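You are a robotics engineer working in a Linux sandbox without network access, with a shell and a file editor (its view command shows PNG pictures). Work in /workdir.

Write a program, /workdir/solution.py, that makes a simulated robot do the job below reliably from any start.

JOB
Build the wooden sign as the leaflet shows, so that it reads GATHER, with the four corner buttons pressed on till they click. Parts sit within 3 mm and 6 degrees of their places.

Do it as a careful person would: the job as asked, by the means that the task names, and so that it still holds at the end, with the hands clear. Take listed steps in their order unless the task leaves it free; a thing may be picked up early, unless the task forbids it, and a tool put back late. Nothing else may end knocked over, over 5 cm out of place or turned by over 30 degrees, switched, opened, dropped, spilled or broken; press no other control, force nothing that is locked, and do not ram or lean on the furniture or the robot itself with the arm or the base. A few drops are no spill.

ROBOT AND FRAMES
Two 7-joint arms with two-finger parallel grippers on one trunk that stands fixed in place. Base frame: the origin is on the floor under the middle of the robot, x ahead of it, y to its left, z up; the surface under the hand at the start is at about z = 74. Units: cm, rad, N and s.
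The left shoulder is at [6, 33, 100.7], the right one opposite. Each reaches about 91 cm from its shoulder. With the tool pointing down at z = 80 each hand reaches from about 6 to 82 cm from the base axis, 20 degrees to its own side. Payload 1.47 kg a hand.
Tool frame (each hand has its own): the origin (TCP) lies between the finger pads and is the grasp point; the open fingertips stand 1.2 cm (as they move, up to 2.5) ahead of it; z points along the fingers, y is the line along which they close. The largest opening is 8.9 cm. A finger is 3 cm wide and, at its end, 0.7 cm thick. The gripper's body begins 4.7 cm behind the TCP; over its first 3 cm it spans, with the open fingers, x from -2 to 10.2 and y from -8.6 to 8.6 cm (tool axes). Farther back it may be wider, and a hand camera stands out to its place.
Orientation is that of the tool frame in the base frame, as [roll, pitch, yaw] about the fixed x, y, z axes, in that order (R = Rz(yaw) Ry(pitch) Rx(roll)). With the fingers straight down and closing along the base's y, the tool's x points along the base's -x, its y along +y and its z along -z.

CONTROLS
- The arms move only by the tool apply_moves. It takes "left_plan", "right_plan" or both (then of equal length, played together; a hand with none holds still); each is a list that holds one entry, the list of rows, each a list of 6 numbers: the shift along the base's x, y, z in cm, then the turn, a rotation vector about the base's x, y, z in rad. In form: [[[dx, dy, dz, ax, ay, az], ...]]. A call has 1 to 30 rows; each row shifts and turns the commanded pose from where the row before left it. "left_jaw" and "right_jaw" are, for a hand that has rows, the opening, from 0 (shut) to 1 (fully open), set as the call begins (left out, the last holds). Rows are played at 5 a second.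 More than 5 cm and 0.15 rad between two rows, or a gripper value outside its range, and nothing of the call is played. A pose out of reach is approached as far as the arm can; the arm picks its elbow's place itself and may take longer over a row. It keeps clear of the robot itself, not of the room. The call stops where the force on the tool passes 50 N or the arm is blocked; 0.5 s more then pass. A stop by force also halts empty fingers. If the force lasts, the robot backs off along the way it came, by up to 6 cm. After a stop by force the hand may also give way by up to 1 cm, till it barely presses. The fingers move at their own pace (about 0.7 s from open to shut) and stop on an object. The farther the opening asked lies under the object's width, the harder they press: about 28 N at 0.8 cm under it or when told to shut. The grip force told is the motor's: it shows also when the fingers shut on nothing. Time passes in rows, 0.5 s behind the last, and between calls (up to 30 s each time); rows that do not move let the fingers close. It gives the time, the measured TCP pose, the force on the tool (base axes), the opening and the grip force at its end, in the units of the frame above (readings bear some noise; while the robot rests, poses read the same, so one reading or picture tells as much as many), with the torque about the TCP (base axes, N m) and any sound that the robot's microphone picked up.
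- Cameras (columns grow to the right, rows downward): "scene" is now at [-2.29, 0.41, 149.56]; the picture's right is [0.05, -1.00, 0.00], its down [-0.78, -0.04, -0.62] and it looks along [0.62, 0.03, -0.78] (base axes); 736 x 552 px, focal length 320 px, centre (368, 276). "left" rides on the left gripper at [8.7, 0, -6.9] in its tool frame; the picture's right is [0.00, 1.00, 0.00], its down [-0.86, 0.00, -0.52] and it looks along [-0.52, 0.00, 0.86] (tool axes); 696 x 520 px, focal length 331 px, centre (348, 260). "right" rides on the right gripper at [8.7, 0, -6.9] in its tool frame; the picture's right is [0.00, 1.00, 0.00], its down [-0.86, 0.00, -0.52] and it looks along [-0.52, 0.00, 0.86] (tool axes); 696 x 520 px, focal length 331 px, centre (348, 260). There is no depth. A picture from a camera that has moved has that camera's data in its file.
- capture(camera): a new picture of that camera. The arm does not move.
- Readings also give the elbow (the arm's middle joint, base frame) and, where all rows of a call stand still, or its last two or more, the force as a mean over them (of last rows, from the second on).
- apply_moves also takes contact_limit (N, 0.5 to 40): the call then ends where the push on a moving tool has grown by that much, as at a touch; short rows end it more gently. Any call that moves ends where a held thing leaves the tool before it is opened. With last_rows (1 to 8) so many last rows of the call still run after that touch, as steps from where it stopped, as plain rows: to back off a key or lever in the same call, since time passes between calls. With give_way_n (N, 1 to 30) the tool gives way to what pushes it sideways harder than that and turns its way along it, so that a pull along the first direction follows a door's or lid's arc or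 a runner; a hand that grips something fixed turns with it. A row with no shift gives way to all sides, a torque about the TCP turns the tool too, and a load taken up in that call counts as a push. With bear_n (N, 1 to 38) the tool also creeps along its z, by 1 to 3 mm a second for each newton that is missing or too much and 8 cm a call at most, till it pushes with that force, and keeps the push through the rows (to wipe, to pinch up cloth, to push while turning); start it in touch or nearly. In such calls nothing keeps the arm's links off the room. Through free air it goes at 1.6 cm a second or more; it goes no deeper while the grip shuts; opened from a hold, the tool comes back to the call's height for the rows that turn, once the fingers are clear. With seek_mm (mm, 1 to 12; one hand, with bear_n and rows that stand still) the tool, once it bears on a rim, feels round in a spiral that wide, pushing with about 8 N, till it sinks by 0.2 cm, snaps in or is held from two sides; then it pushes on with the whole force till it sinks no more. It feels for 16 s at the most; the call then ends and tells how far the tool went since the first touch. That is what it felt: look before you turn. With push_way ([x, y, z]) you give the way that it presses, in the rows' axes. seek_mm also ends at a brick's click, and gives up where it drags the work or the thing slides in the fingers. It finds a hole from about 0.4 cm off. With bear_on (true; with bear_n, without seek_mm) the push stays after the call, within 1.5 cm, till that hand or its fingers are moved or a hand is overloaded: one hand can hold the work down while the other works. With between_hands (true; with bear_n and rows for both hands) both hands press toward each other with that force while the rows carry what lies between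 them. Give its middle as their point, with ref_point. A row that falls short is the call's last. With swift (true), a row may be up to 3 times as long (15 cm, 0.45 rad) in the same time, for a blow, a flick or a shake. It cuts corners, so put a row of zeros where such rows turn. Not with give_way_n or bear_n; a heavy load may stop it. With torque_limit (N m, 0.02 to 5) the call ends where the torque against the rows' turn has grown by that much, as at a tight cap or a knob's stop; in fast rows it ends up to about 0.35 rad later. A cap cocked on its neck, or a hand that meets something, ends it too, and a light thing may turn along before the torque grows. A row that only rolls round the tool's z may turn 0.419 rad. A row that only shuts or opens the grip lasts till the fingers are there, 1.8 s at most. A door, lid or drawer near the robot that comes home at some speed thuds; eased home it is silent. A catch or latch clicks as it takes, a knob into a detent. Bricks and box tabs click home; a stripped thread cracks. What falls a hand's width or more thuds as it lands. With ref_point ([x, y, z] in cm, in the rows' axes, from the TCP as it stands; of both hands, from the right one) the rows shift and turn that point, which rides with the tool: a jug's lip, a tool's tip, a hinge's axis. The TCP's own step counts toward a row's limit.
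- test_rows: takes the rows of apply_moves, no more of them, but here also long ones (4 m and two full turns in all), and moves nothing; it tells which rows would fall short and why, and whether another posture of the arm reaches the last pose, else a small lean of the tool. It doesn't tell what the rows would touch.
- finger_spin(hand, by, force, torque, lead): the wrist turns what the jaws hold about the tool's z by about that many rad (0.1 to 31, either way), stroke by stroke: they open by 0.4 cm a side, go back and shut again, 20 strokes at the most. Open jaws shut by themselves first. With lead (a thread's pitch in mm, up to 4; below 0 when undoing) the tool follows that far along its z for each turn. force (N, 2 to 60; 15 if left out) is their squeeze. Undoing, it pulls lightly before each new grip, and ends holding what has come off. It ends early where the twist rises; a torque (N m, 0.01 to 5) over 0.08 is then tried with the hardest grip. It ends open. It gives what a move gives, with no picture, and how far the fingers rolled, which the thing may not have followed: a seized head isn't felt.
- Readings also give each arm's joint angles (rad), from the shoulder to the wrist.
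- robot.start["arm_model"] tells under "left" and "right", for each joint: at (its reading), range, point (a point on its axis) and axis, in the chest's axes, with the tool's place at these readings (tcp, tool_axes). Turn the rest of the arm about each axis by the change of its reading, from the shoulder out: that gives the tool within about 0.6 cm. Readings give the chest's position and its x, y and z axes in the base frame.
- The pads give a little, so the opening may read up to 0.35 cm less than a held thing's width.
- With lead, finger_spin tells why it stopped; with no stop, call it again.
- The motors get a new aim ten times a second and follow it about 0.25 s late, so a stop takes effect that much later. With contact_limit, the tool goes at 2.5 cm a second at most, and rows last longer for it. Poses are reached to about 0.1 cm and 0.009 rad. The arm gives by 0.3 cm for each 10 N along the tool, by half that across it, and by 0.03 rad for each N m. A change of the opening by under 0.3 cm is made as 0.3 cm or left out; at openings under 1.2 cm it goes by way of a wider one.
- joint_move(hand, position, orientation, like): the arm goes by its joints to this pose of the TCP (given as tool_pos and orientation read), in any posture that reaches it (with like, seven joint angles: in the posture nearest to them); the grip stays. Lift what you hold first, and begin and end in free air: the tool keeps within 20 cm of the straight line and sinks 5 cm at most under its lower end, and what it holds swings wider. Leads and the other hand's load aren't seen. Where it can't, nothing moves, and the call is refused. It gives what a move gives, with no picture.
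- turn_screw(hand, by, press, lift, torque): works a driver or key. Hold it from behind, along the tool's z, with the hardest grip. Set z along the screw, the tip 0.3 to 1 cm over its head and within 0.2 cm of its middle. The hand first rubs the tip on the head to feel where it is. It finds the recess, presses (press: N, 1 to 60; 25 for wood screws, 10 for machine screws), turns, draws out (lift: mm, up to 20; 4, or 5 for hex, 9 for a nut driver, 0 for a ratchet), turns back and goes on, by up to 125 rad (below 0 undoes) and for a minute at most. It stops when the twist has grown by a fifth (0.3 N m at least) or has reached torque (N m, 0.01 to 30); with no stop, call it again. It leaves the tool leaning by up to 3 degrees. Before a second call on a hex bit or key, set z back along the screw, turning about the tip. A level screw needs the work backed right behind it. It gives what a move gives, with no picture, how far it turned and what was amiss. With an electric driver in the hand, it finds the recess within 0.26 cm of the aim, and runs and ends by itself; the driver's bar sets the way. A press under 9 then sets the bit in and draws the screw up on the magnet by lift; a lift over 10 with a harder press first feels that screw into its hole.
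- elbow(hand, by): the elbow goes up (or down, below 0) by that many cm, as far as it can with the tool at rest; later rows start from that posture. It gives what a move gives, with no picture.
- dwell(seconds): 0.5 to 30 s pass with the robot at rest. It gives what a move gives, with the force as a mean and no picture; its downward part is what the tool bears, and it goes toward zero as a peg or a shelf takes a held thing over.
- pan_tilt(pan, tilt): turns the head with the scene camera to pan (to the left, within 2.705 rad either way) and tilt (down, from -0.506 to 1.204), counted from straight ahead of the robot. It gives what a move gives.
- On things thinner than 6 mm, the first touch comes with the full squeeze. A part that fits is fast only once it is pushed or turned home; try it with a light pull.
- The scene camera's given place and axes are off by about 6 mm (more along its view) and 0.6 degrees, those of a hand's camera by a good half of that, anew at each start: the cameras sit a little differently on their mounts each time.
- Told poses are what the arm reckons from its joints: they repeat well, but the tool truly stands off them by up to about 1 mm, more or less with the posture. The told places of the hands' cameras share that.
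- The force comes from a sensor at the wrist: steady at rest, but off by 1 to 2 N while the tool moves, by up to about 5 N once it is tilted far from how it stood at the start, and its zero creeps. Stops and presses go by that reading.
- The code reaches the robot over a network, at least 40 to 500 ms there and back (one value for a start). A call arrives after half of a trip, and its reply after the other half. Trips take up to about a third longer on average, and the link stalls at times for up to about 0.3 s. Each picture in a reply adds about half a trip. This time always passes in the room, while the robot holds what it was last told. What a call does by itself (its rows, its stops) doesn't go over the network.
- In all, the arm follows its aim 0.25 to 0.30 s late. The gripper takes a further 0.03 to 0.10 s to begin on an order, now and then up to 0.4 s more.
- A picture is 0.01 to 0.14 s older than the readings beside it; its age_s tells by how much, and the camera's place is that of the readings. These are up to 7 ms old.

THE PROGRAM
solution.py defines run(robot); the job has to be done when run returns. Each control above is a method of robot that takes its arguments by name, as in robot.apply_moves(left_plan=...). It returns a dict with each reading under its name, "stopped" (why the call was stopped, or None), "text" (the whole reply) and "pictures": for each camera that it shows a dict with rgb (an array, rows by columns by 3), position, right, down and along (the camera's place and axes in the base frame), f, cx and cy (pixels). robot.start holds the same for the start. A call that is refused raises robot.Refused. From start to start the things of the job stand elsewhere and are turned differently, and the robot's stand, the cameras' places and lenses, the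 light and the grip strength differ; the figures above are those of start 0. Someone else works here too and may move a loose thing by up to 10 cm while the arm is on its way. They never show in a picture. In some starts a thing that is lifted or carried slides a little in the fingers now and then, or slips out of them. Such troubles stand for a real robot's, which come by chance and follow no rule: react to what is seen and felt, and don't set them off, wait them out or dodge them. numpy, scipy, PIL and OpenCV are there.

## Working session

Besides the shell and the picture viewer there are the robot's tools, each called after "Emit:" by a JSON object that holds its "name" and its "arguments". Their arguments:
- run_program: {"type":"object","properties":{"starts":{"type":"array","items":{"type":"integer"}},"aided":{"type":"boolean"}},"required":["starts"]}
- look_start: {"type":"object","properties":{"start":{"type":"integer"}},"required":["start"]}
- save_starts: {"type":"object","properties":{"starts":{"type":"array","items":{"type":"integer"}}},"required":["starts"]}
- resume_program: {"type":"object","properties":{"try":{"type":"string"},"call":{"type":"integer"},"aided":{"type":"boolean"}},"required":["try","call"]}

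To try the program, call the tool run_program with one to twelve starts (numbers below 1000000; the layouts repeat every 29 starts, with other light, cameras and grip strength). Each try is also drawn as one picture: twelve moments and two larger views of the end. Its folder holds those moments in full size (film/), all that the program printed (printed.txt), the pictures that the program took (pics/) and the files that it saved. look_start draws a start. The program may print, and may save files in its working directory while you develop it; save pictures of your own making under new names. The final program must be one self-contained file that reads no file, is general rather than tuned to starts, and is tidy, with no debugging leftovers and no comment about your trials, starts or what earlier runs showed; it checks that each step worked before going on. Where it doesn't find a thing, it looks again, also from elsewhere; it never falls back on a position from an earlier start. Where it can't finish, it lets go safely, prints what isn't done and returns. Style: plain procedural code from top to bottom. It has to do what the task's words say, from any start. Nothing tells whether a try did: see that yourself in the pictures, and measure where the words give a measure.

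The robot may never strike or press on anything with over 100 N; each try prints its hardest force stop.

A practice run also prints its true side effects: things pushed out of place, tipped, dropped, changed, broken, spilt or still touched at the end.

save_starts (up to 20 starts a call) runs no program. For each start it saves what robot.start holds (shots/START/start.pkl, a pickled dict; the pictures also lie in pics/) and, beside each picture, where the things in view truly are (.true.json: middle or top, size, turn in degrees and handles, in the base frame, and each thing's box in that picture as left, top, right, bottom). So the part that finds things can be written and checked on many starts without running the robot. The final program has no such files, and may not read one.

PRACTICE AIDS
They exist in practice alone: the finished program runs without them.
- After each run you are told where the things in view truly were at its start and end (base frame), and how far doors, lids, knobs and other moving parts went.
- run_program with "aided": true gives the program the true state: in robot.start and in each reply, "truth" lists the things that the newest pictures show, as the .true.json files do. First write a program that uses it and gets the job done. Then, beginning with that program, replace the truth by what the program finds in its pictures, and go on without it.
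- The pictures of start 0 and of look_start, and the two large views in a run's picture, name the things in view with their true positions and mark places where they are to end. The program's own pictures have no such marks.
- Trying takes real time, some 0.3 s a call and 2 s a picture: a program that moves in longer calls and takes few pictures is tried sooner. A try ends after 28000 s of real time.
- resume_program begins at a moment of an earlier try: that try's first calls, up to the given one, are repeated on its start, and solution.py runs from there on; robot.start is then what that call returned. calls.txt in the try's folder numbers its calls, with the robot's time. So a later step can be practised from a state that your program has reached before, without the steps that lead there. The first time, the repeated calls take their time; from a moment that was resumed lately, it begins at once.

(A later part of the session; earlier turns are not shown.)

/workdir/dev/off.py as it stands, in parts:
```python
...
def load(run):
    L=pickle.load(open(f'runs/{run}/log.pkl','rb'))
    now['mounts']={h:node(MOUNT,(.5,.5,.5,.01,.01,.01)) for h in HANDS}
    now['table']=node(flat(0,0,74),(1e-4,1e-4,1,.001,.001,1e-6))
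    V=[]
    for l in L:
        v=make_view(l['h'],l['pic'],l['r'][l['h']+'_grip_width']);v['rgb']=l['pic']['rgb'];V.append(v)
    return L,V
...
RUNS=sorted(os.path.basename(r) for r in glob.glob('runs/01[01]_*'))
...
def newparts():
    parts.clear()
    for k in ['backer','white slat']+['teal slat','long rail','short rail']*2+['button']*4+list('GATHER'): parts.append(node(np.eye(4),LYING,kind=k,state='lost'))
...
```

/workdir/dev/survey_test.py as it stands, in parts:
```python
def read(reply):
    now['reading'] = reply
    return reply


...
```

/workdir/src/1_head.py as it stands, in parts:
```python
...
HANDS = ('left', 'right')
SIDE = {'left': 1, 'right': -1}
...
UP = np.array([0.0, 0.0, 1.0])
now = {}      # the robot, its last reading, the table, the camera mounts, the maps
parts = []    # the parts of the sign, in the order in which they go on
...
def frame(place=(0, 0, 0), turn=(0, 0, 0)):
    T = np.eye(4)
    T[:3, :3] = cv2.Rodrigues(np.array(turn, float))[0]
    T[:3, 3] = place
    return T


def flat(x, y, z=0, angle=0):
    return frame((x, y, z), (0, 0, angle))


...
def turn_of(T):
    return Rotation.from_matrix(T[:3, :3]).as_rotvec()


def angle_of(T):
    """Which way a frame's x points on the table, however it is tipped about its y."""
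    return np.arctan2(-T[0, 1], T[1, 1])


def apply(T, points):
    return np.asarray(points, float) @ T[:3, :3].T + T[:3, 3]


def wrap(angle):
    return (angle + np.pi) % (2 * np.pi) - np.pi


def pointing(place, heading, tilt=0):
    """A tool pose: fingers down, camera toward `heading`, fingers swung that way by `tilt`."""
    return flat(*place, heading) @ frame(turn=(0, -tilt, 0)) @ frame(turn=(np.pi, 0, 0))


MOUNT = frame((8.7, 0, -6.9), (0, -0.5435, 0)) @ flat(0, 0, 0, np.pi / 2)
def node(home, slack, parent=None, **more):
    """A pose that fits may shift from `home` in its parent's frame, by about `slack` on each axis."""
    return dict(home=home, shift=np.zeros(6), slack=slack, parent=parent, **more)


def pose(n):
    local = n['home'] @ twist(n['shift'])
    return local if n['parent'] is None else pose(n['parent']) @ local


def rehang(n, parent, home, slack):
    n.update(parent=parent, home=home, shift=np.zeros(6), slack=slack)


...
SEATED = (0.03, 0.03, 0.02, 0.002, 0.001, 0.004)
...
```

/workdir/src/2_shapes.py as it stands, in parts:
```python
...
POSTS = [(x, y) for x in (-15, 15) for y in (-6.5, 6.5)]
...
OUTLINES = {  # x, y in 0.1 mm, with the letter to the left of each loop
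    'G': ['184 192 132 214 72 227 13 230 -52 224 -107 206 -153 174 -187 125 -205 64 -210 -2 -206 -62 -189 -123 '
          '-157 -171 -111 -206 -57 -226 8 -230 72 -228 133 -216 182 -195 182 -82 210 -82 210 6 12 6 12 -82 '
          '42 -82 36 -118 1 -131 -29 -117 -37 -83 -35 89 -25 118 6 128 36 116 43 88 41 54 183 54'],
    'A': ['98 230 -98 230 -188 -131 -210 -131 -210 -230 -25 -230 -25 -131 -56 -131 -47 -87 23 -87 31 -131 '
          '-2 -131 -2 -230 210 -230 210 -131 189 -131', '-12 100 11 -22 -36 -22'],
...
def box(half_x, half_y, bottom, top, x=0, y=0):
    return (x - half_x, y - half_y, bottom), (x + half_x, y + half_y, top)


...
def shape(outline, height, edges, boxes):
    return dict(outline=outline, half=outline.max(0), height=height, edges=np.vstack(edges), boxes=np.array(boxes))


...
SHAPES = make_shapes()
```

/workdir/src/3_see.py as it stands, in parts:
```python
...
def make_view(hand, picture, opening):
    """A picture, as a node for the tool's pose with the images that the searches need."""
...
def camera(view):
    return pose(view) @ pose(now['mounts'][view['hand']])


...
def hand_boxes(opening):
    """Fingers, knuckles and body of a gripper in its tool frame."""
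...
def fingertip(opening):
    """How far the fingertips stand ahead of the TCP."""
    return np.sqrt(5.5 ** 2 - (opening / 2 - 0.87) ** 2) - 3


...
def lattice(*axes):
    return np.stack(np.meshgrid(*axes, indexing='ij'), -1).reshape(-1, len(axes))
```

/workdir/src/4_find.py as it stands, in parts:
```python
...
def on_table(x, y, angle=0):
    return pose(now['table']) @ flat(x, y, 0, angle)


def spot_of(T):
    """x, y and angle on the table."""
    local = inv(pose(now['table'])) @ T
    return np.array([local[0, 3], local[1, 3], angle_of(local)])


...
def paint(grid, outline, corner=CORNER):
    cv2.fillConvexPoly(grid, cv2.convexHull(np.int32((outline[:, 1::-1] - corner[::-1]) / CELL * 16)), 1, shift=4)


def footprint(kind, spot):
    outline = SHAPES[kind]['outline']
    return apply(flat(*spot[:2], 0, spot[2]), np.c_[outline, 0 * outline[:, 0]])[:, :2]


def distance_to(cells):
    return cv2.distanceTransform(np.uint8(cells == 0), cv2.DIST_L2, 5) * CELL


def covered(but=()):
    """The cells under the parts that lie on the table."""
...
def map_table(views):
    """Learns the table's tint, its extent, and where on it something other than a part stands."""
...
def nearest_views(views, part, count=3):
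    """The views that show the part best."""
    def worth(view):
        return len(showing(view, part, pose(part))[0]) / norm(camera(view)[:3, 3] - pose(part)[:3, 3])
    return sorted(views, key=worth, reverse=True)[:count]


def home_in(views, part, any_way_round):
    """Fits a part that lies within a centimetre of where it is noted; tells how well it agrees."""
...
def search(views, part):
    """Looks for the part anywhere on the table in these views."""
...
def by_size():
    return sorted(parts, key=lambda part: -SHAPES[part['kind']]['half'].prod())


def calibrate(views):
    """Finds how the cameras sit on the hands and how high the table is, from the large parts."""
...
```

```bash
cd /workdir; cat > src/5_move.py <<'E'
# ---------------------------------------------------------------- moving the arms

STILL = [0.0] * 6
WIDEST = 8.9
STEP, TURN_STEP = 0.1, np.radians(0.5)    # the finest steps that the arms make


def reading(hand, name):
    return now['reading'][f'{hand}_{name}']


def tool(hand):
    return frame(reading(hand, 'tool_pos'), Rotation.from_euler('xyz', reading(hand, 'orientation')).as_rotvec())


def raised(T, height):
    return flat(0, 0, height) @ T


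def shoulder(hand):
    return np.array([6, 33 * SIDE[hand], 100.7])


def bearing(hand, T):
    return np.arctan2(*(T[:3, 3] - shoulder(hand))[1::-1])


def strain(hand, T):
    """How awkward a tool pose is for the arm: 0 is easy, infinite is out of reach."""
    x, y, z = (T[:3, 3] - 24.7 * T[:3, 2] - shoulder(hand)) @ T[:3, :3]
    stretch, roll = np.hypot(np.hypot(x, y) - 7.6, z), abs(np.arctan2(y, x))
    if not 18 < stretch < 63.6 or roll > 2.6 or SIDE[hand] * T[1, 3] < -22:
        return np.inf
    return max(0, stretch - 61.5) * 0.5 + max(0, roll - 2.1) * 2


def rows_to(hand, goal, pace):
    """Rows along a straight line, turning the way round that the wrist allows."""
    start = tool(hand)
    first, last = angle_of(start) + np.pi, angle_of(goal) + np.pi
    joint = SIDE[hand] * reading(hand, 'joint angles')[6]
    roll = wrap(first - bearing(hand, start))
    if abs(roll) > 2.5:
        roll = joint + wrap(roll - joint)
    swing = bearing(hand, goal) + wrap(last - bearing(hand, goal)) - bearing(hand, start) - roll
    upright = flat(0, 0, 0, -first) @ start
    lean, shift = turn_of(flat(0, 0, 0, -last) @ goal @ inv(upright)), goal[:3, 3] - start[:3, 3]
    count = int(max(norm(shift), 33 * np.hypot(swing, norm(lean))) / pace) + 1
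    turns = [flat(0, 0, 0, first + swing * s) @ frame(turn=lean * s) @ upright for s in np.linspace(0, 1, count + 1)]
    return [np.r_[shift / count, turn_of(b @ inv(a))] for a, b in zip(turns, turns[1:])]


def play(hand, rows, opening=None, **options):
    """Plays the rows and lets the arm settle; tells whether nothing stopped it."""
    rows = [[float(value) for value in row] for row in rows] + [STILL] * 2
    if opening is not None:
        options[hand + '_jaw'] = float(min(opening / WIDEST, 1))
    for first in range(0, len(rows), 30):
        now['reading'] = now['robot'].apply_moves(**{hand + '_plan': [rows[first:first + 30]]}, **options)
        if now['reading']['stopped']:
            return False
    return True


def travel(hand, goal, opening=None, pace=4.4, **options):
    """Tells whether the tool got there."""
    play(hand, rows_to(hand, goal, pace), opening, **options)
    return norm((tool(hand) - goal)[:3, 3]) < 0.5 and norm(turn_of(tool(hand) @ inv(goal))) < 0.03


def rise(hand, height, pace=1.5, **options):
    """Goes straight up, or down, by a whole number of steps."""
    count = int(abs(height) / pace) + 1
    return play(hand, [(0, 0, round(height / STEP) * STEP / count, 0, 0, 0)] * count, **options)


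def set_jaw(hand, opening):
    now['reading'] = now['robot'].apply_moves(**{hand + '_plan': [[STILL]], hand + '_jaw': float(min(opening / WIDEST, 1))})
    play(hand, [])


def rest(hand):
    """Takes an empty hand up and out of the way, with the elbow high again."""
    place = pointing((36, 44 * SIDE[hand], 102), 0.3 * SIDE[hand], 0.2)
    clear = pose(now['table'])[2, 3] + 12 - tool(hand)[2, 3]
    if clear > 0:
        rise(hand, clear, 3)
    travel(hand, place, WIDEST)
    try:
        now['reading'] = now['robot'].joint_move(
            hand=hand, position=place[:3, 3].tolist(), like=[0, -0.7, 0, 2.5, 0, 1.1, 0],
            orientation=Rotation.from_matrix(place[:3, :3]).as_euler('xyz').tolist())
    except now['robot'].Refused:
        pass


def look(hand):
    view = make_view(hand, now['robot'].capture(camera=hand)['pictures'][hand], reading(hand, 'grip_width'))
    for part in parts:
        if part['state'] == 'held' and part['parent']['hand'] == hand:
            part['parent'] = view
    return view


def look_from(hand, x, y, height, heading, tilt):
    """Takes a picture with the camera at this place over the table; y and heading are to the hand's own side."""
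    T = pointing((0, 0, 0), heading * SIDE[hand], tilt)
    T[:3, 3] = on_table(x, y * SIDE[hand])[:3, 3] + height * UP - (T @ MOUNT)[:3, 3]
    travel(hand, T, WIDEST)
    return look(hand)


def tour(stations):
    """Pictures of the table from these stations, taken by one hand after the other."""
    views = []
    for hand in HANDS:
        views += [look_from(hand, *station) for station in stations]
        rest(hand)
    return views


OVERVIEW = [(52, 47, 36, 0.2, 0.4), (74, 42, 33, 0, 0.54), (70, 12, 34, -0.3, 0.54), (50, 14, 30, -0.3, 0.3)]
ALL_ROUND = [(55, 20, 24, 1.3, 0), (60, 12, 22, 0.9, 0.6), (58, 4, 24, -2, 0.1), (56, 22, 22, -1.8, 0.7)]
CLOSER = [(50, 50, 22, 0.8, 0.1), (70, 50, 22, 0.5, 0.5), (80, 30, 24, 0, 0.7), (72, 8, 22, -0.4, 0.6),
          (58, 28, 20, -1.2, 0.3), (48, 8, 22, -1.2, 0.1)]


def take_stock(views):
    """Brings the noted places of the loose parts up to date, looking closer for any that are missing."""
    for part in by_size():
        if part['state'] == 'loose' and home_in(nearest_views(views, part), part, False) < 0.45:
            part['state'] = 'lost'
    for again in (False, True):
        if again and any(part['state'] == 'lost' for part in parts):
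            views = views + tour(CLOSER)
        for part in by_size():
            if part['state'] == 'lost':
                search(views, part)


def survey():
    now['mounts'] = {hand: node(MOUNT, (0.5, 0.5, 0.5, 0.01, 0.01, 0.01)) for hand in HANDS}
    views = tour(OVERVIEW + ALL_ROUND)
    map_table(views)
    calibrate(views)
    take_stock(views)
    fixed = np.uint8(~now['bare'] & (distance_to(covered()) > 2.5))
    now['off limits'] = cv2.morphologyEx(fixed, cv2.MORPH_OPEN, np.ones((4, 4))) | (now['top'] == 0)


E
cat > src/6_plan.py <<'E'
# ---------------------------------------------------------------- planning grips and places

CARRY = 6.2    # height of a carried part's underside over the table


def make_slots():
    """The leaflet's steps: a kind of part, its place on the backer, the top of what it goes onto."""
    slots = [('white slat', flat(0, 0, 0.8), 1.75),
             ('teal slat', flat(0, 5, 0.8, np.pi), 4.4), ('teal slat', flat(0, -5, 0.8), 4.4)]
    slots += [('long rail', flat(0, y, 1.8), 4.4) for y in (6.5, -6.5)]
    slots += [('short rail', flat(x, 0, 1.8, np.pi / 2), 4.4) for x in (-15, 15)]
    slots += [('button', flat(x, y, 3.4), 4.4) for x, y in POSTS]
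    slots += [(letter, flat(4.6 * i - 11.5, 0, 1.8), 2.52) for i, letter in enumerate('GATHER')]
    return [dict(kind=kind, place=place, entry=top - place[2, 3]) for kind, place, top in slots]


def is_long(kind):
    return SHAPES[kind]['half'][0] > 10


def ways_round(kind):
    """The turns of a part that leave it fitting its place."""
    if kind == 'button':
        return np.linspace(0, 2 * np.pi, 16, endpoint=False)
    return [0, np.pi] if 'rail' in kind else [0]


def grip_pose(kind, offset, heading, tilt):
    """The tool in the part's frame, with the fingertips just clear of the part's underside."""
    tip = fingertip(2 * SHAPES[kind]['half'][1])
    ahead = 1.5 * (np.cos(tilt) - 1 + min(tilt / 0.8, 1)) - tip * np.sin(tilt)
    height = (0.4 if 'slat' in kind else 0.5) + 1.5 * np.sin(tilt) + tip * np.cos(tilt)
    return flat(offset, 0, 0, heading) @ pointing((ahead, 0, height), 0, tilt)


def hand_points(opening):
    """Points all over the gripper and its camera."""
    clouds = []
    for low, high in [*hand_boxes(opening), box(3.3, 2.2, -11, -5.5, 7.2)]:
        counts = np.clip((high - np.array(low)) / 0.5 + 1, 2, (7, 3, 4)).astype(int)
        clouds.append(lattice(*[np.linspace(*ends) for ends in zip(low, high, counts)]))
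    return np.vstack(clouds)


def gap(points, but):
    """The least room between these points, coming straight down, and the parts other than `but`."""
    least = 9.0
    points = points[points[:, 2] < pose(now['table'])[2, 3] + 6]
    for part in parts:
        if part is not but and part['state'] in ('loose', 'placed') and len(points):
            local, boxes = apply(inv(pose(part)), points)[:, None], SHAPES[part['kind']]['boxes']
            beside = np.maximum(boxes[:, 0] - local, local - boxes[:, 1])[..., :2].max(2)
            least = min(least, np.maximum(beside, 3 * (local[..., 2] - boxes[:, 1, 2])).min())
    return least


def at_cells(grid, places):
    index = np.rint((places[..., :2] - CORNER) / CELL).astype(int).clip(0, np.array(grid.shape) - 1)
    return grid[index[..., 0], index[..., 1]]


def body_points(kind, step=1.2):
    half = SHAPES[kind]['half'] * (0.8 if kind == 'button' else 1)
    return lattice(*[np.linspace(-h, h, int(2 * h / step) + 2) for h in half], [0])


def overhang(points):
    """How far these points reach over things that stand on the table or beyond its back and sides."""
    beyond = points[points[:, 0] > 48]
    return at_cells(distance_to(now['off limits'] == 0), beyond).max(initial=0)


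def grips(part, hands):
    """The ways in which these hands can take the part as it lies, the best first. A grip is
    askew if the closing fingers have to swing the part round; such a one only serves to fetch it."""
    kind, T, found = part['kind'], pose(part), []
    half = SHAPES[kind]['half']
    offsets = np.arange(-10, 10.1, 1.0) if is_long(kind) else (-4, -2, 0, 2, 4) if 'rail' in kind else (0,)
    tilts = (0, 0.3) if is_long(kind) else (0, 0.25, 0.5, 0.7, 0.9)
    skews = (0,) if is_long(kind) else ways_round(kind) if kind == 'button' else np.arange(-4, 5) * 0.26
    for offset, heading, tilt, skew in lattice(offsets, (0,) if kind == 'button' else (0, np.pi), tilts, skews):
        held = T @ flat(offset, 0, 0, skew) @ flat(-offset, 0)
        hold = grip_pose(kind, offset, heading, tilt)
        askew, width = bool(skew) and kind != 'button', 2 * half[1]
        if askew and kind in OUTLINES:
            width = 2 * half @ (abs(np.sin(skew)), np.cos(skew))
        elif askew:
            width = width / np.cos(skew) + 2.3 * abs(np.tan(skew))
        cost = 2 * tilt + abs(offset) * (0.1 if is_long(kind) else 0.15) + askew * (2 + abs(skew))
        for hand in hands:
            effort = max(strain(hand, held @ hold), strain(hand, raised(held @ hold, CARRY)))
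            if effort < np.inf:
                found.append(dict(part=part, hand=hand, held=inv(T) @ held, hold=hold, askew=askew,
                                  width=width, cost=cost + effort))
    return sorted(found, key=lambda grip: grip['cost'])


def crowding(grip):
    """The cost of the neighbours being close to the fingers; sets how wide these open."""
    if 'crowding' not in grip:
        part = grip['part']
        held = pose(part) @ grip['held']
        points = apply(held @ grip['hold'], hand_points(min(grip['width'] + 0.6, WIDEST)))
        room = gap(points, part)
        grip['opening'] = min(grip['width'] + 0.6 + np.clip(room, 0, 0.6), WIDEST)
        grip['crowding'] = 5 * max(0, 0.5 - room) + 20 * max(0, 0.05 - room) + 0.3 * overhang(points)
        if grip['askew']:
            swung = apply(held, body_points(part['kind']))
            grip['crowding'] += 3 * max(0, 0.4 - gap(swung, part)) + 3 * overhang(swung)
    return grip['crowding']


def letting_go(grip, seat):
    """How far over its seat the part must be let go for the opening fingers to clear the sign."""
    points = apply(seat @ grip['hold'], hand_points(grip['width'] + 0.7))
    return next((drop for drop in (0, 0.3, 0.7, 1.0, 1.4) if gap(points + drop * UP, grip['part']) > 0.12), np.inf)


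def plan_fitting(slot):
    """The best grip, with `seat` and `drop`, that takes a loose part straight to the slot."""
    backer, options = parts[0], []
    for part in parts:
        if part['kind'] == slot['kind'] and part['state'] == 'loose':
            for grip in grips(part, HANDS):
                for way in ways_round(slot['kind']):
                    place = slot['place'] @ flat(0, 0, 0, way)
                    effort = strain(grip['hand'], pose(backer) @ place @ grip['hold'])
                    if effort < np.inf and not grip['askew']:
                        options.append((grip['cost'] + effort + 0.3 * np.random.rand() * part['failures'], grip, place))
    best, least = None, 12
    for cost, grip, place in sorted(options, key=lambda option: option[0]):
        if cost < least and cost + crowding(grip) < least:
            drop = letting_go(grip, pose(backer) @ place)
            if cost + crowding(grip) + 2 * drop < least:
                best, least = dict(grip, place=place, drop=drop), cost + crowding(grip) + 2 * drop
    return best


def free_spots(part, hands, keep_clear):
    """Places on the table with room for the part and the fingers, in easy reach of one of the hands."""
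    kind = part['kind']
    room = distance_to(covered([part]) | now['off limits'] | keep_clear)
    spots = lattice(np.arange(38, 76, 1.0), np.arange(-70, 78, 1.0), np.arange(0, np.pi, np.pi / 24))
    far = np.min([norm(spots[:, :2] - shoulder(hand)[:2], axis=1) for hand in hands], 0)
    spots, far = (values[(far < 69) & (at_cells(room, spots) > 1.5)] for values in (spots, far))
    fingers = lattice((-1.5, 0, 1.5), np.array([-1, 1]) * (SHAPES[kind]['half'][1] + 0.9), [0])
    least = np.full(len(spots), 2.5)
    for x, y, _ in np.vstack([body_points(kind), fingers]):
        cos, sin = np.cos(spots[:, 2]), np.sin(spots[:, 2])
        least = np.minimum(least, at_cells(room, spots[:, :2] + np.c_[x * cos - y * sin, x * sin + y * cos]))
    costs = 2 * (2.5 - least) + 0.03 * norm(spots[:, :2] - pose(part)[:2, 3], axis=1) + 0.1 * np.maximum(far - 62, 0)
    return spots[least > 1], costs[least > 1]


def plan_parking(part, hands, keep_clear):
    """The best grip, with `spot`, that takes the part to where one of these hands can take it up again."""
    spots, costs = free_spots(part, hands, keep_clear)
    order = np.argsort(costs + 0.3 * np.random.rand(len(costs)))[:3000:10]
    best, least = None, 30
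    for grip in grips(part, HANDS):
        if len(order) == 0 or grip['cost'] + costs[order[0]] > least:
            break
        for i in order:
            cost = grip['cost'] + crowding(grip) + costs[i]
            if cost >= least:
                break
            for way in (0, np.pi):
                spot = on_table(*spots[i, :2], spots[i, 2] + way)
                effort = strain(grip['hand'], spot @ grip['hold']) + 0.1 * abs(wrap(angle_of(spot) - angle_of(pose(part))))
                if cost + effort < least:
                    best, least = dict(grip, spot=spot), cost + effort
    return best


def nearer_hand(T):
    return 'left' if T[1, 3] > 0 else 'right'


def swept(start, end):
    """The cells over which the backer slides from one spot to another."""
    grid = np.zeros(CELLS.shape[:2], np.uint8)
    for s in np.linspace(0, 1, 12):
        paint(grid, footprint('backer', start + s * (end - start)))
    return grid


def in_the_way(site):
    start = spot_of(pose(parts[0]))
    path, end = distance_to(swept(start, site)), distance_to(swept(site, site))
    beside = distance_to(swept(start, start))
    blocking = []
    for part in parts[1:]:
        if part['state'] == 'loose':
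            points = apply(pose(part), body_points(part['kind']))
            margin = min(1.0, at_cells(beside, points).min() - 0.3)
            if at_cells(path, points).min() <= max(margin, 0) or at_cells(end, points).min() < 1.8:
                blocking.append(part)
    return blocking


def choose_site(slots):
    """A spot for the backer at which the hands reach every slot, with little to clear away first."""
    start, options = spot_of(pose(parts[0])), []
    edge_room = distance_to(now['off limits'])
    unused = [part for part in parts if part['state'] == 'loose']
    hands = []
    for slot in slots:
        mine = sorted((part for part in unused if part['kind'] == slot['kind']), key=lambda part: -pose(part)[1, 3])
        hands.append(HANDS if slot['kind'] == 'long rail' or not mine else [nearer_hand(pose(mine[0]))])
    for site in lattice(np.arange(46, 68, 1.0), np.arange(-14, 19, 2.0), np.radians([-100, -90, -80])):
        T = on_table(*site)
        if at_cells(edge_room, apply(T, body_points('backer', 4))).min() < 1.5:
            continue
        far = np.array([{hand: norm((T @ slot['place'])[:2, 3] - shoulder(hand)[:2]) for hand in HANDS} for slot in slots])
        if max(min(each.values()) for each in far) < 69:
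            excess = [min(each[hand] for hand in mine) - 68.5 for each, mine in zip(far, hands)]
            cost = np.clip(np.array(excess) / 5, 0, 1).sum() + 0.01 * norm(site[:2] - start[:2]) + abs(site[2] + np.pi / 2)
            options.append((cost, site))
    best, least = None, np.inf
    for cost, site in sorted(options, key=lambda option: option[0]):
        if cost >= least:
            break
        cost += sum(1.5 if 'slat' in part['kind'] else 1 if is_long(part['kind']) else 0.6 for part in in_the_way(site))
        if cost < least:
            best, least = site, cost
    return best


E
cat > dev/t3.py <<'E'
exec(open('dev/off.py').read())
def picture(extra=[]):
    im=np.full(CELLS.shape[:2]+(3,),255,np.uint8);im[now['off limits']>0]=150
    im=cv2.resize(im,None,fx=1.5,fy=1.5)
    def poly(k,spot,c,w=1): cv2.polylines(im,[np.int32((footprint(k,spot)-CORNER)[:,::-1]/CELL*1.5)],True,c,w)
    for p in parts:
        if p['state']=='loose': poly(p['kind'],spot_of(pose(p)),(0,0,0))
    for k,s,c in extra: poly(k,s,c)
    return im[::-1,::-1]
ims=[]
for run in RUNS[int(sys.argv[1])::2]:
    f=f'/tmp/{run}.pkl'
    if not os.path.exists(f):
        L,V=load(run);newparts();map_table(V);calibrate(V)
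        for p in by_size():
            if p['state']=='lost': search(V,p)
        pickle.dump((now,parts),open(f,'wb'))
    a,b=pickle.load(open(f,'rb'));now.update(a);parts[:]=b
    for p in parts:p['failures']=0
    fixed = np.uint8(~now['bare'] & (distance_to(covered()) > 2.5))
    now['off limits'] = cv2.morphologyEx(fixed, cv2.MORPH_OPEN, np.ones((4, 4))) | (now['top'] == 0)
    if np.sin(angle_of(pose(parts[0])))>0: lay(parts[0],pose(parts[0])@flat(0,0,0,np.pi))
    t0=time.process_time();slots=make_slots();site=choose_site(slots);t1=time.process_time()
    print(run,'site',site,[p['kind'] for p in in_the_way(site)],'%.1f'%(t1-t0))
    ex=[('backer',site,(0,0,255))];im0=list(parts);start=spot_of(pose(parts[0]))
    keep=np.uint8((distance_to(swept(start,site))<.5)|(distance_to(swept(site,site))<1.2))
    for p in in_the_way(site):
        g=plan_parking(p,HANDS,keep)
        if g is None: print('  NO PARK',p['kind']);continue
        ex+=[(p['kind'],spot_of(pose(p)),(200,200,0)),(p['kind'],spot_of(g['spot']),(255,0,0))];lay(p,g['spot'])
        print('  park',p['kind'],g['hand'],'%.1f %.1f'%(g['cost'],g['crowding']),spot_of(g['spot']))
    ims.append(picture(ex));lay(parts[0],on_table(*site));out=[]
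    for s in slots:
        g=plan_fitting(s)
        if g is None:
            p=[p for p in parts if p['kind']==s['kind'] and p['state']=='loose'][0]
            k=plan_parking(p,[nearer_hand(pose(parts[0])@s['place'])],keep*0)
            if k is None: out.append('NOPARK');continue
            out.append('(fetch %.1f %.1f)'%(k['cost'],k['crowding']));lay(p,k['spot']);g=plan_fitting(s)
            if g is None: out.append('NOPLAN');continue
        out.append('%s:%s %.1f/%.1f/%.1f'%(s['kind'][:2],g['hand'][0],g['cost'],g['crowding'],g['drop']))
        rehang(g['part'],parts[0],g['place'],SEATED);g['part']['state']='placed'
    print('  ',' '.join(out),'%.1f'%(time.process_time()-t1))
cv2.imwrite(f'/tmp/p{sys.argv[1]}.png',np.vstack(ims))
E
export OMP_NUM_THREADS=1 OPENBLAS_NUM_THREADS=1; (python dev/t3.py 0 > /tmp/a.txt 2>&1 & python dev/t3.py 1 > /tmp/b.txt 2>&1; wait); cat /tmp/a.txt /tmp/b.txt; python -c "
import cv2,numpy as np
cv2.imwrite('/workdir/dev/a.png',np.hstack([cv2.imread(f'/tmp/p{i}.png') for i in(0,1)]))"
```

```text
010_start22 site [49.     6.    -1.571] ['long rail', 'long rail'] 1.5
  park long rail right 0.0 0.0 [ 59. -43.   0.]
  park long rail right 0.0 0.0 [ 73.    -29.      0.131]
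   wh:l 0.0/0.0/0.0 te:l 0.0/0.0/0.7 te:l 0.1/0.0/0.7 lo:r 0.0/0.0/0.0 lo:r 0.0/0.6/0.0 sh:r 0.3/0.0/0.0 sh:r 2.1/0.0/0.0 bu:r 0.0/0.0/0.0 bu:r 0.5/0.0/0.0 bu:r 0.0/0.0/0.0 bu:l 1.4/0.1/0.0 G:r 0.0/0.0/0.0 A:l 0.0/0.0/0.0 T:r 0.0/0.0/0.0 H:r 1.4/0.0/0.0 E:r 0.0/0.0/0.0 R:r 0.0/0.0/0.0 2.3
011_start30 site [49.     0.    -1.571] ['long rail', 'long rail'] 1.6
  park long rail left 0.0 0.0 [58.    52.    -3.011]
  park long rail right 0.0 0.0 [ 74.    -41.      1.833]
   wh:l 0.0/0.0/0.0 te:l 0.0/0.0/0.7 te:l 0.0/0.0/0.7 lo:l 0.0/0.0/0.0 lo:r 0.0/0.0/0.0 sh:r 0.3/0.0/0.0 sh:r 0.5/0.0/0.0 bu:r 0.0/0.0/0.0 bu:r 0.0/0.0/0.0 bu:r 0.0/0.0/0.0 bu:r 1.0/0.0/0.0 G:r 1.0/0.3/0.0 A:r 0.0/0.0/0.0 T:r 0.0/0.0/0.0 H:r 0.0/0.0/0.0 E:r 0.0/0.0/0.0 R:r 0.0/0.0/0.0 1.9
011_start38 site [56.     4.    -1.396] ['long rail', 'short rail', 'long rail', 'A'] 1.3
  park long rail right 0.0 0.0 [ 66. -43.   0.]
  park short rail right 0.3 0.0 [ 51.    -24.     -1.963]
  park long rail left 0.0 0.0 [69.    61.     2.618]
  park A right 0.0 0.0 [ 66.    -36.      3.142]
   wh:l 0.0/0.0/0.0 te:l 0.0/0.0/0.7 te:l 0.2/0.1/0.7 lo:l 0.1/0.0/0.0 lo:r 0.0/0.5/0.0 sh:r 0.3/0.0/0.0 (fetch 3.8 0.0) sh:r 0.3/0.7/0.0 bu:r 0.0/0.0/0.0 bu:l 0.0/0.0/0.0 bu:r 0.0/0.0/0.0 bu:r 0.0/0.0/0.0 G:r 0.0/0.0/0.0 A:r 0.0/0.0/0.0 T:r 0.0/0.0/0.0 H:r 0.0/0.0/0.0 E:r 0.5/0.0/0.0 R:r 0.0/0.0/0.0 2.7
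011_start44 site [54.     2.    -1.571] ['long rail', 'long rail'] 1.0
  park long rail left 0.0 0.0 [69.   54.    2.88]
  park long rail right 0.0 0.0 [ 69.    -53.      0.131]
   wh:l 0.0/0.0/0.0 te:l 0.0/0.0/0.7 te:l 0.0/0.0/0.7 lo:l 0.0/0.0/0.0 lo:r 0.0/0.4/0.0 sh:r 0.3/0.0/0.0 sh:r 0.5/0.0/0.0 bu:r 0.0/0.0/0.0 bu:r 0.5/0.0/0.0 bu:r 1.0/0.0/0.0 bu:l 1.4/0.0/0.0 G:r 0.0/0.0/0.0 A:r 0.0/0.0/0.0 T:r 0.0/0.0/0.0 H:r 0.0/0.0/0.0 E:r 0.0/0.0/0.0 R:r 0.0/0.0/0.0 1.9
011_start47 site [61.    -4.    -1.571] ['button'] 1.7
  park button right 0.0 0.0 [ 50.    -35.      0.524]
   wh:l 0.0/0.0/0.0 te:l 0.3/0.0/0.7 te:l 0.6/0.0/0.7 lo:r 0.0/0.0/0.0 lo:r 0.0/0.0/0.0 sh:r 2.4/0.0/0.0 (fetch 3.5 0.0) sh:r 0.3/0.0/0.0 bu:r 0.0/0.0/0.0 bu:r 0.5/0.0/0.0 bu:r 0.0/0.0/0.0 bu:r 0.0/0.0/0.0 G:r 0.0/0.0/0.0 A:r 0.0/0.0/0.0 T:r 0.0/0.0/0.0 H:r 0.0/0.0/0.0 E:r 0.0/0.2/0.0 R:r 0.0/0.0/0.0 1.6
010_start4 site [49.     2.    -1.571] ['long rail', 'long rail', 'short rail', 'H', 'R'] 2.1
  park long rail right 0.0 0.0 [ 58.    -32.      0.524]
  park long rail right 0.0 0.0 [ 70.    -38.      0.131]
  park short rail right 0.0 0.0 [ 71.    -31.      0.393]
  park H right 0.0 0.0 [ 61.    -22.     -0.393]
  park R right 0.0 0.0 [ 46.    -30.      0.131]
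   wh:l 0.0/0.0/0.0 te:l 0.0/0.0/0.7 te:l 0.0/0.0/0.7 lo:r 0.0/0.0/0.0 lo:r 0.0/0.4/0.0 sh:r 0.3/0.0/0.0 sh:r 0.8/0.0/0.0 bu:r 0.0/0.0/0.0 bu:l 0.0/0.0/0.0 bu:r 0.0/0.0/0.0 bu:r 1.4/0.0/0.0 (fetch 1.0 0.0) G:l 0.0/0.0/0.0 A:l 0.0/0.0/0.0 T:r 0.0/0.0/0.0 H:r 0.0/0.0/0.0 E:r 0.0/0.0/0.0 R:r 0.0/0.0/0.0 2.5
011_start32 site [59.    -4.    -1.571] ['short rail', 'long rail', 'short rail', 'E'] 2.0
  park short rail right 0.5 0.0 [ 71.    -26.      1.309]
  park long rail left 0.0 0.0 [58.    52.     3.142]
  park short rail right 0.0 0.0 [ 46.    -27.     -1.702]
  park E right 0.0 0.0 [ 60.    -35.     -0.262]
   wh:l 0.0/0.0/0.0 te:l 0.0/0.0/0.7 te:l 0.0/0.0/0.7 lo:r 0.0/0.0/0.0 lo:l 0.0/0.0/0.0 sh:r 0.3/0.0/0.0 sh:r 0.3/0.0/0.0 bu:r 0.0/0.0/0.0 bu:l 0.0/0.0/0.0 bu:r 0.0/0.0/0.0 bu:r 0.0/0.0/0.0 G:r 0.5/0.0/0.0 A:l 0.0/0.0/0.0 T:r 0.5/0.0/0.0 H:r 0.0/0.0/0.0 E:r 0.0/0.0/0.0 R:r 0.0/0.0/0.0 2.5
011_start43 site [51.     0.    -1.396] ['teal slat', 'long rail', 'long rail', 'button', 'G'] 2.4
  park teal slat left 0.0 0.0 [70.    34.    -0.131]
  park long rail left 0.0 0.0 [43.    36.     1.571]
  park long rail left 0.0 0.0 [63.    50.     3.142]
  park button right 0.0 0.0 [ 68.    -32.      0.785]
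  park G left 0.0 0.0 [50.    26.     2.749]
   wh:l 0.0/0.0/0.0 te:l 0.0/0.0/0.7 te:l 0.0/0.0/0.7 lo:l 0.0/0.0/0.0 lo:l 0.0/0.0/0.0 sh:r 0.3/0.0/0.0 sh:r 0.5/0.0/0.0 bu:r 0.0/0.0/0.0 bu:r 0.0/0.0/0.0 bu:r 0.1/0.0/0.0 bu:r 1.0/0.0/0.0 G:l 0.0/0.0/0.0 A:r 0.0/0.0/0.0 T:r 0.0/0.0/0.0 H:r 0.0/0.0/0.0 E:r 0.0/0.0/0.0 R:r 0.0/0.0/0.0 2.3
011_start46 site [58.    -4.    -1.571] ['long rail', 'short rail', 'R'] 2.0
  park long rail right 0.0 0.0 [ 68.    -35.      0.262]
  park short rail right 0.0 0.0 [ 50.    -31.      2.749]
  park R left 0.0 0.0 [45.    41.    -0.131]
   wh:l 0.0/0.0/0.0 te:l 0.0/0.0/0.7 te:l 0.0/0.0/0.7 lo:r 0.0/0.0/0.0 lo:r 0.0/0.0/0.0 sh:r 0.3/0.0/0.0 sh:r 0.3/0.0/0.0 bu:r 0.0/0.0/0.0 bu:l 0.0/0.0/0.0 bu:r 0.0/0.0/0.0 bu:r 1.0/0.0/0.0 G:r 0.8/0.0/0.0 A:r 0.0/0.0/0.0 T:r 0.0/0.0/0.0 H:l 0.0/0.0/0.0 E:r 2.5/0.0/0.0 R:l 0.5/0.0/0.0 2.0
011_start55 site [57.    -4.    -1.571] ['long rail', 'button'] 1.7
  park long rail left 0.0 0.0 [62.    44.    -3.011]
  park button right 0.0 0.0 [ 63.    -29.     -0.916]
   wh:l 0.0/0.0/0.0 te:l 0.0/0.0/0.7 te:l 0.0/0.0/0.7 lo:r 0.0/0.0/0.0 lo:l 0.0/0.0/0.0 sh:r 0.3/0.0/0.0 sh:r 0.3/0.0/0.0 bu:r 0.0/0.0/0.0 bu:r 0.5/0.0/0.0 bu:r 0.0/0.0/0.0 bu:r 0.0/0.0/0.0 G:r 0.0/0.0/0.0 A:r 0.0/0.0/0.0 T:r 0.0/0.0/0.0 H:r 0.0/0.0/0.0 E:r 0.0/0.5/0.0 R:r 0.0/0.0/0.0 2.0
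```

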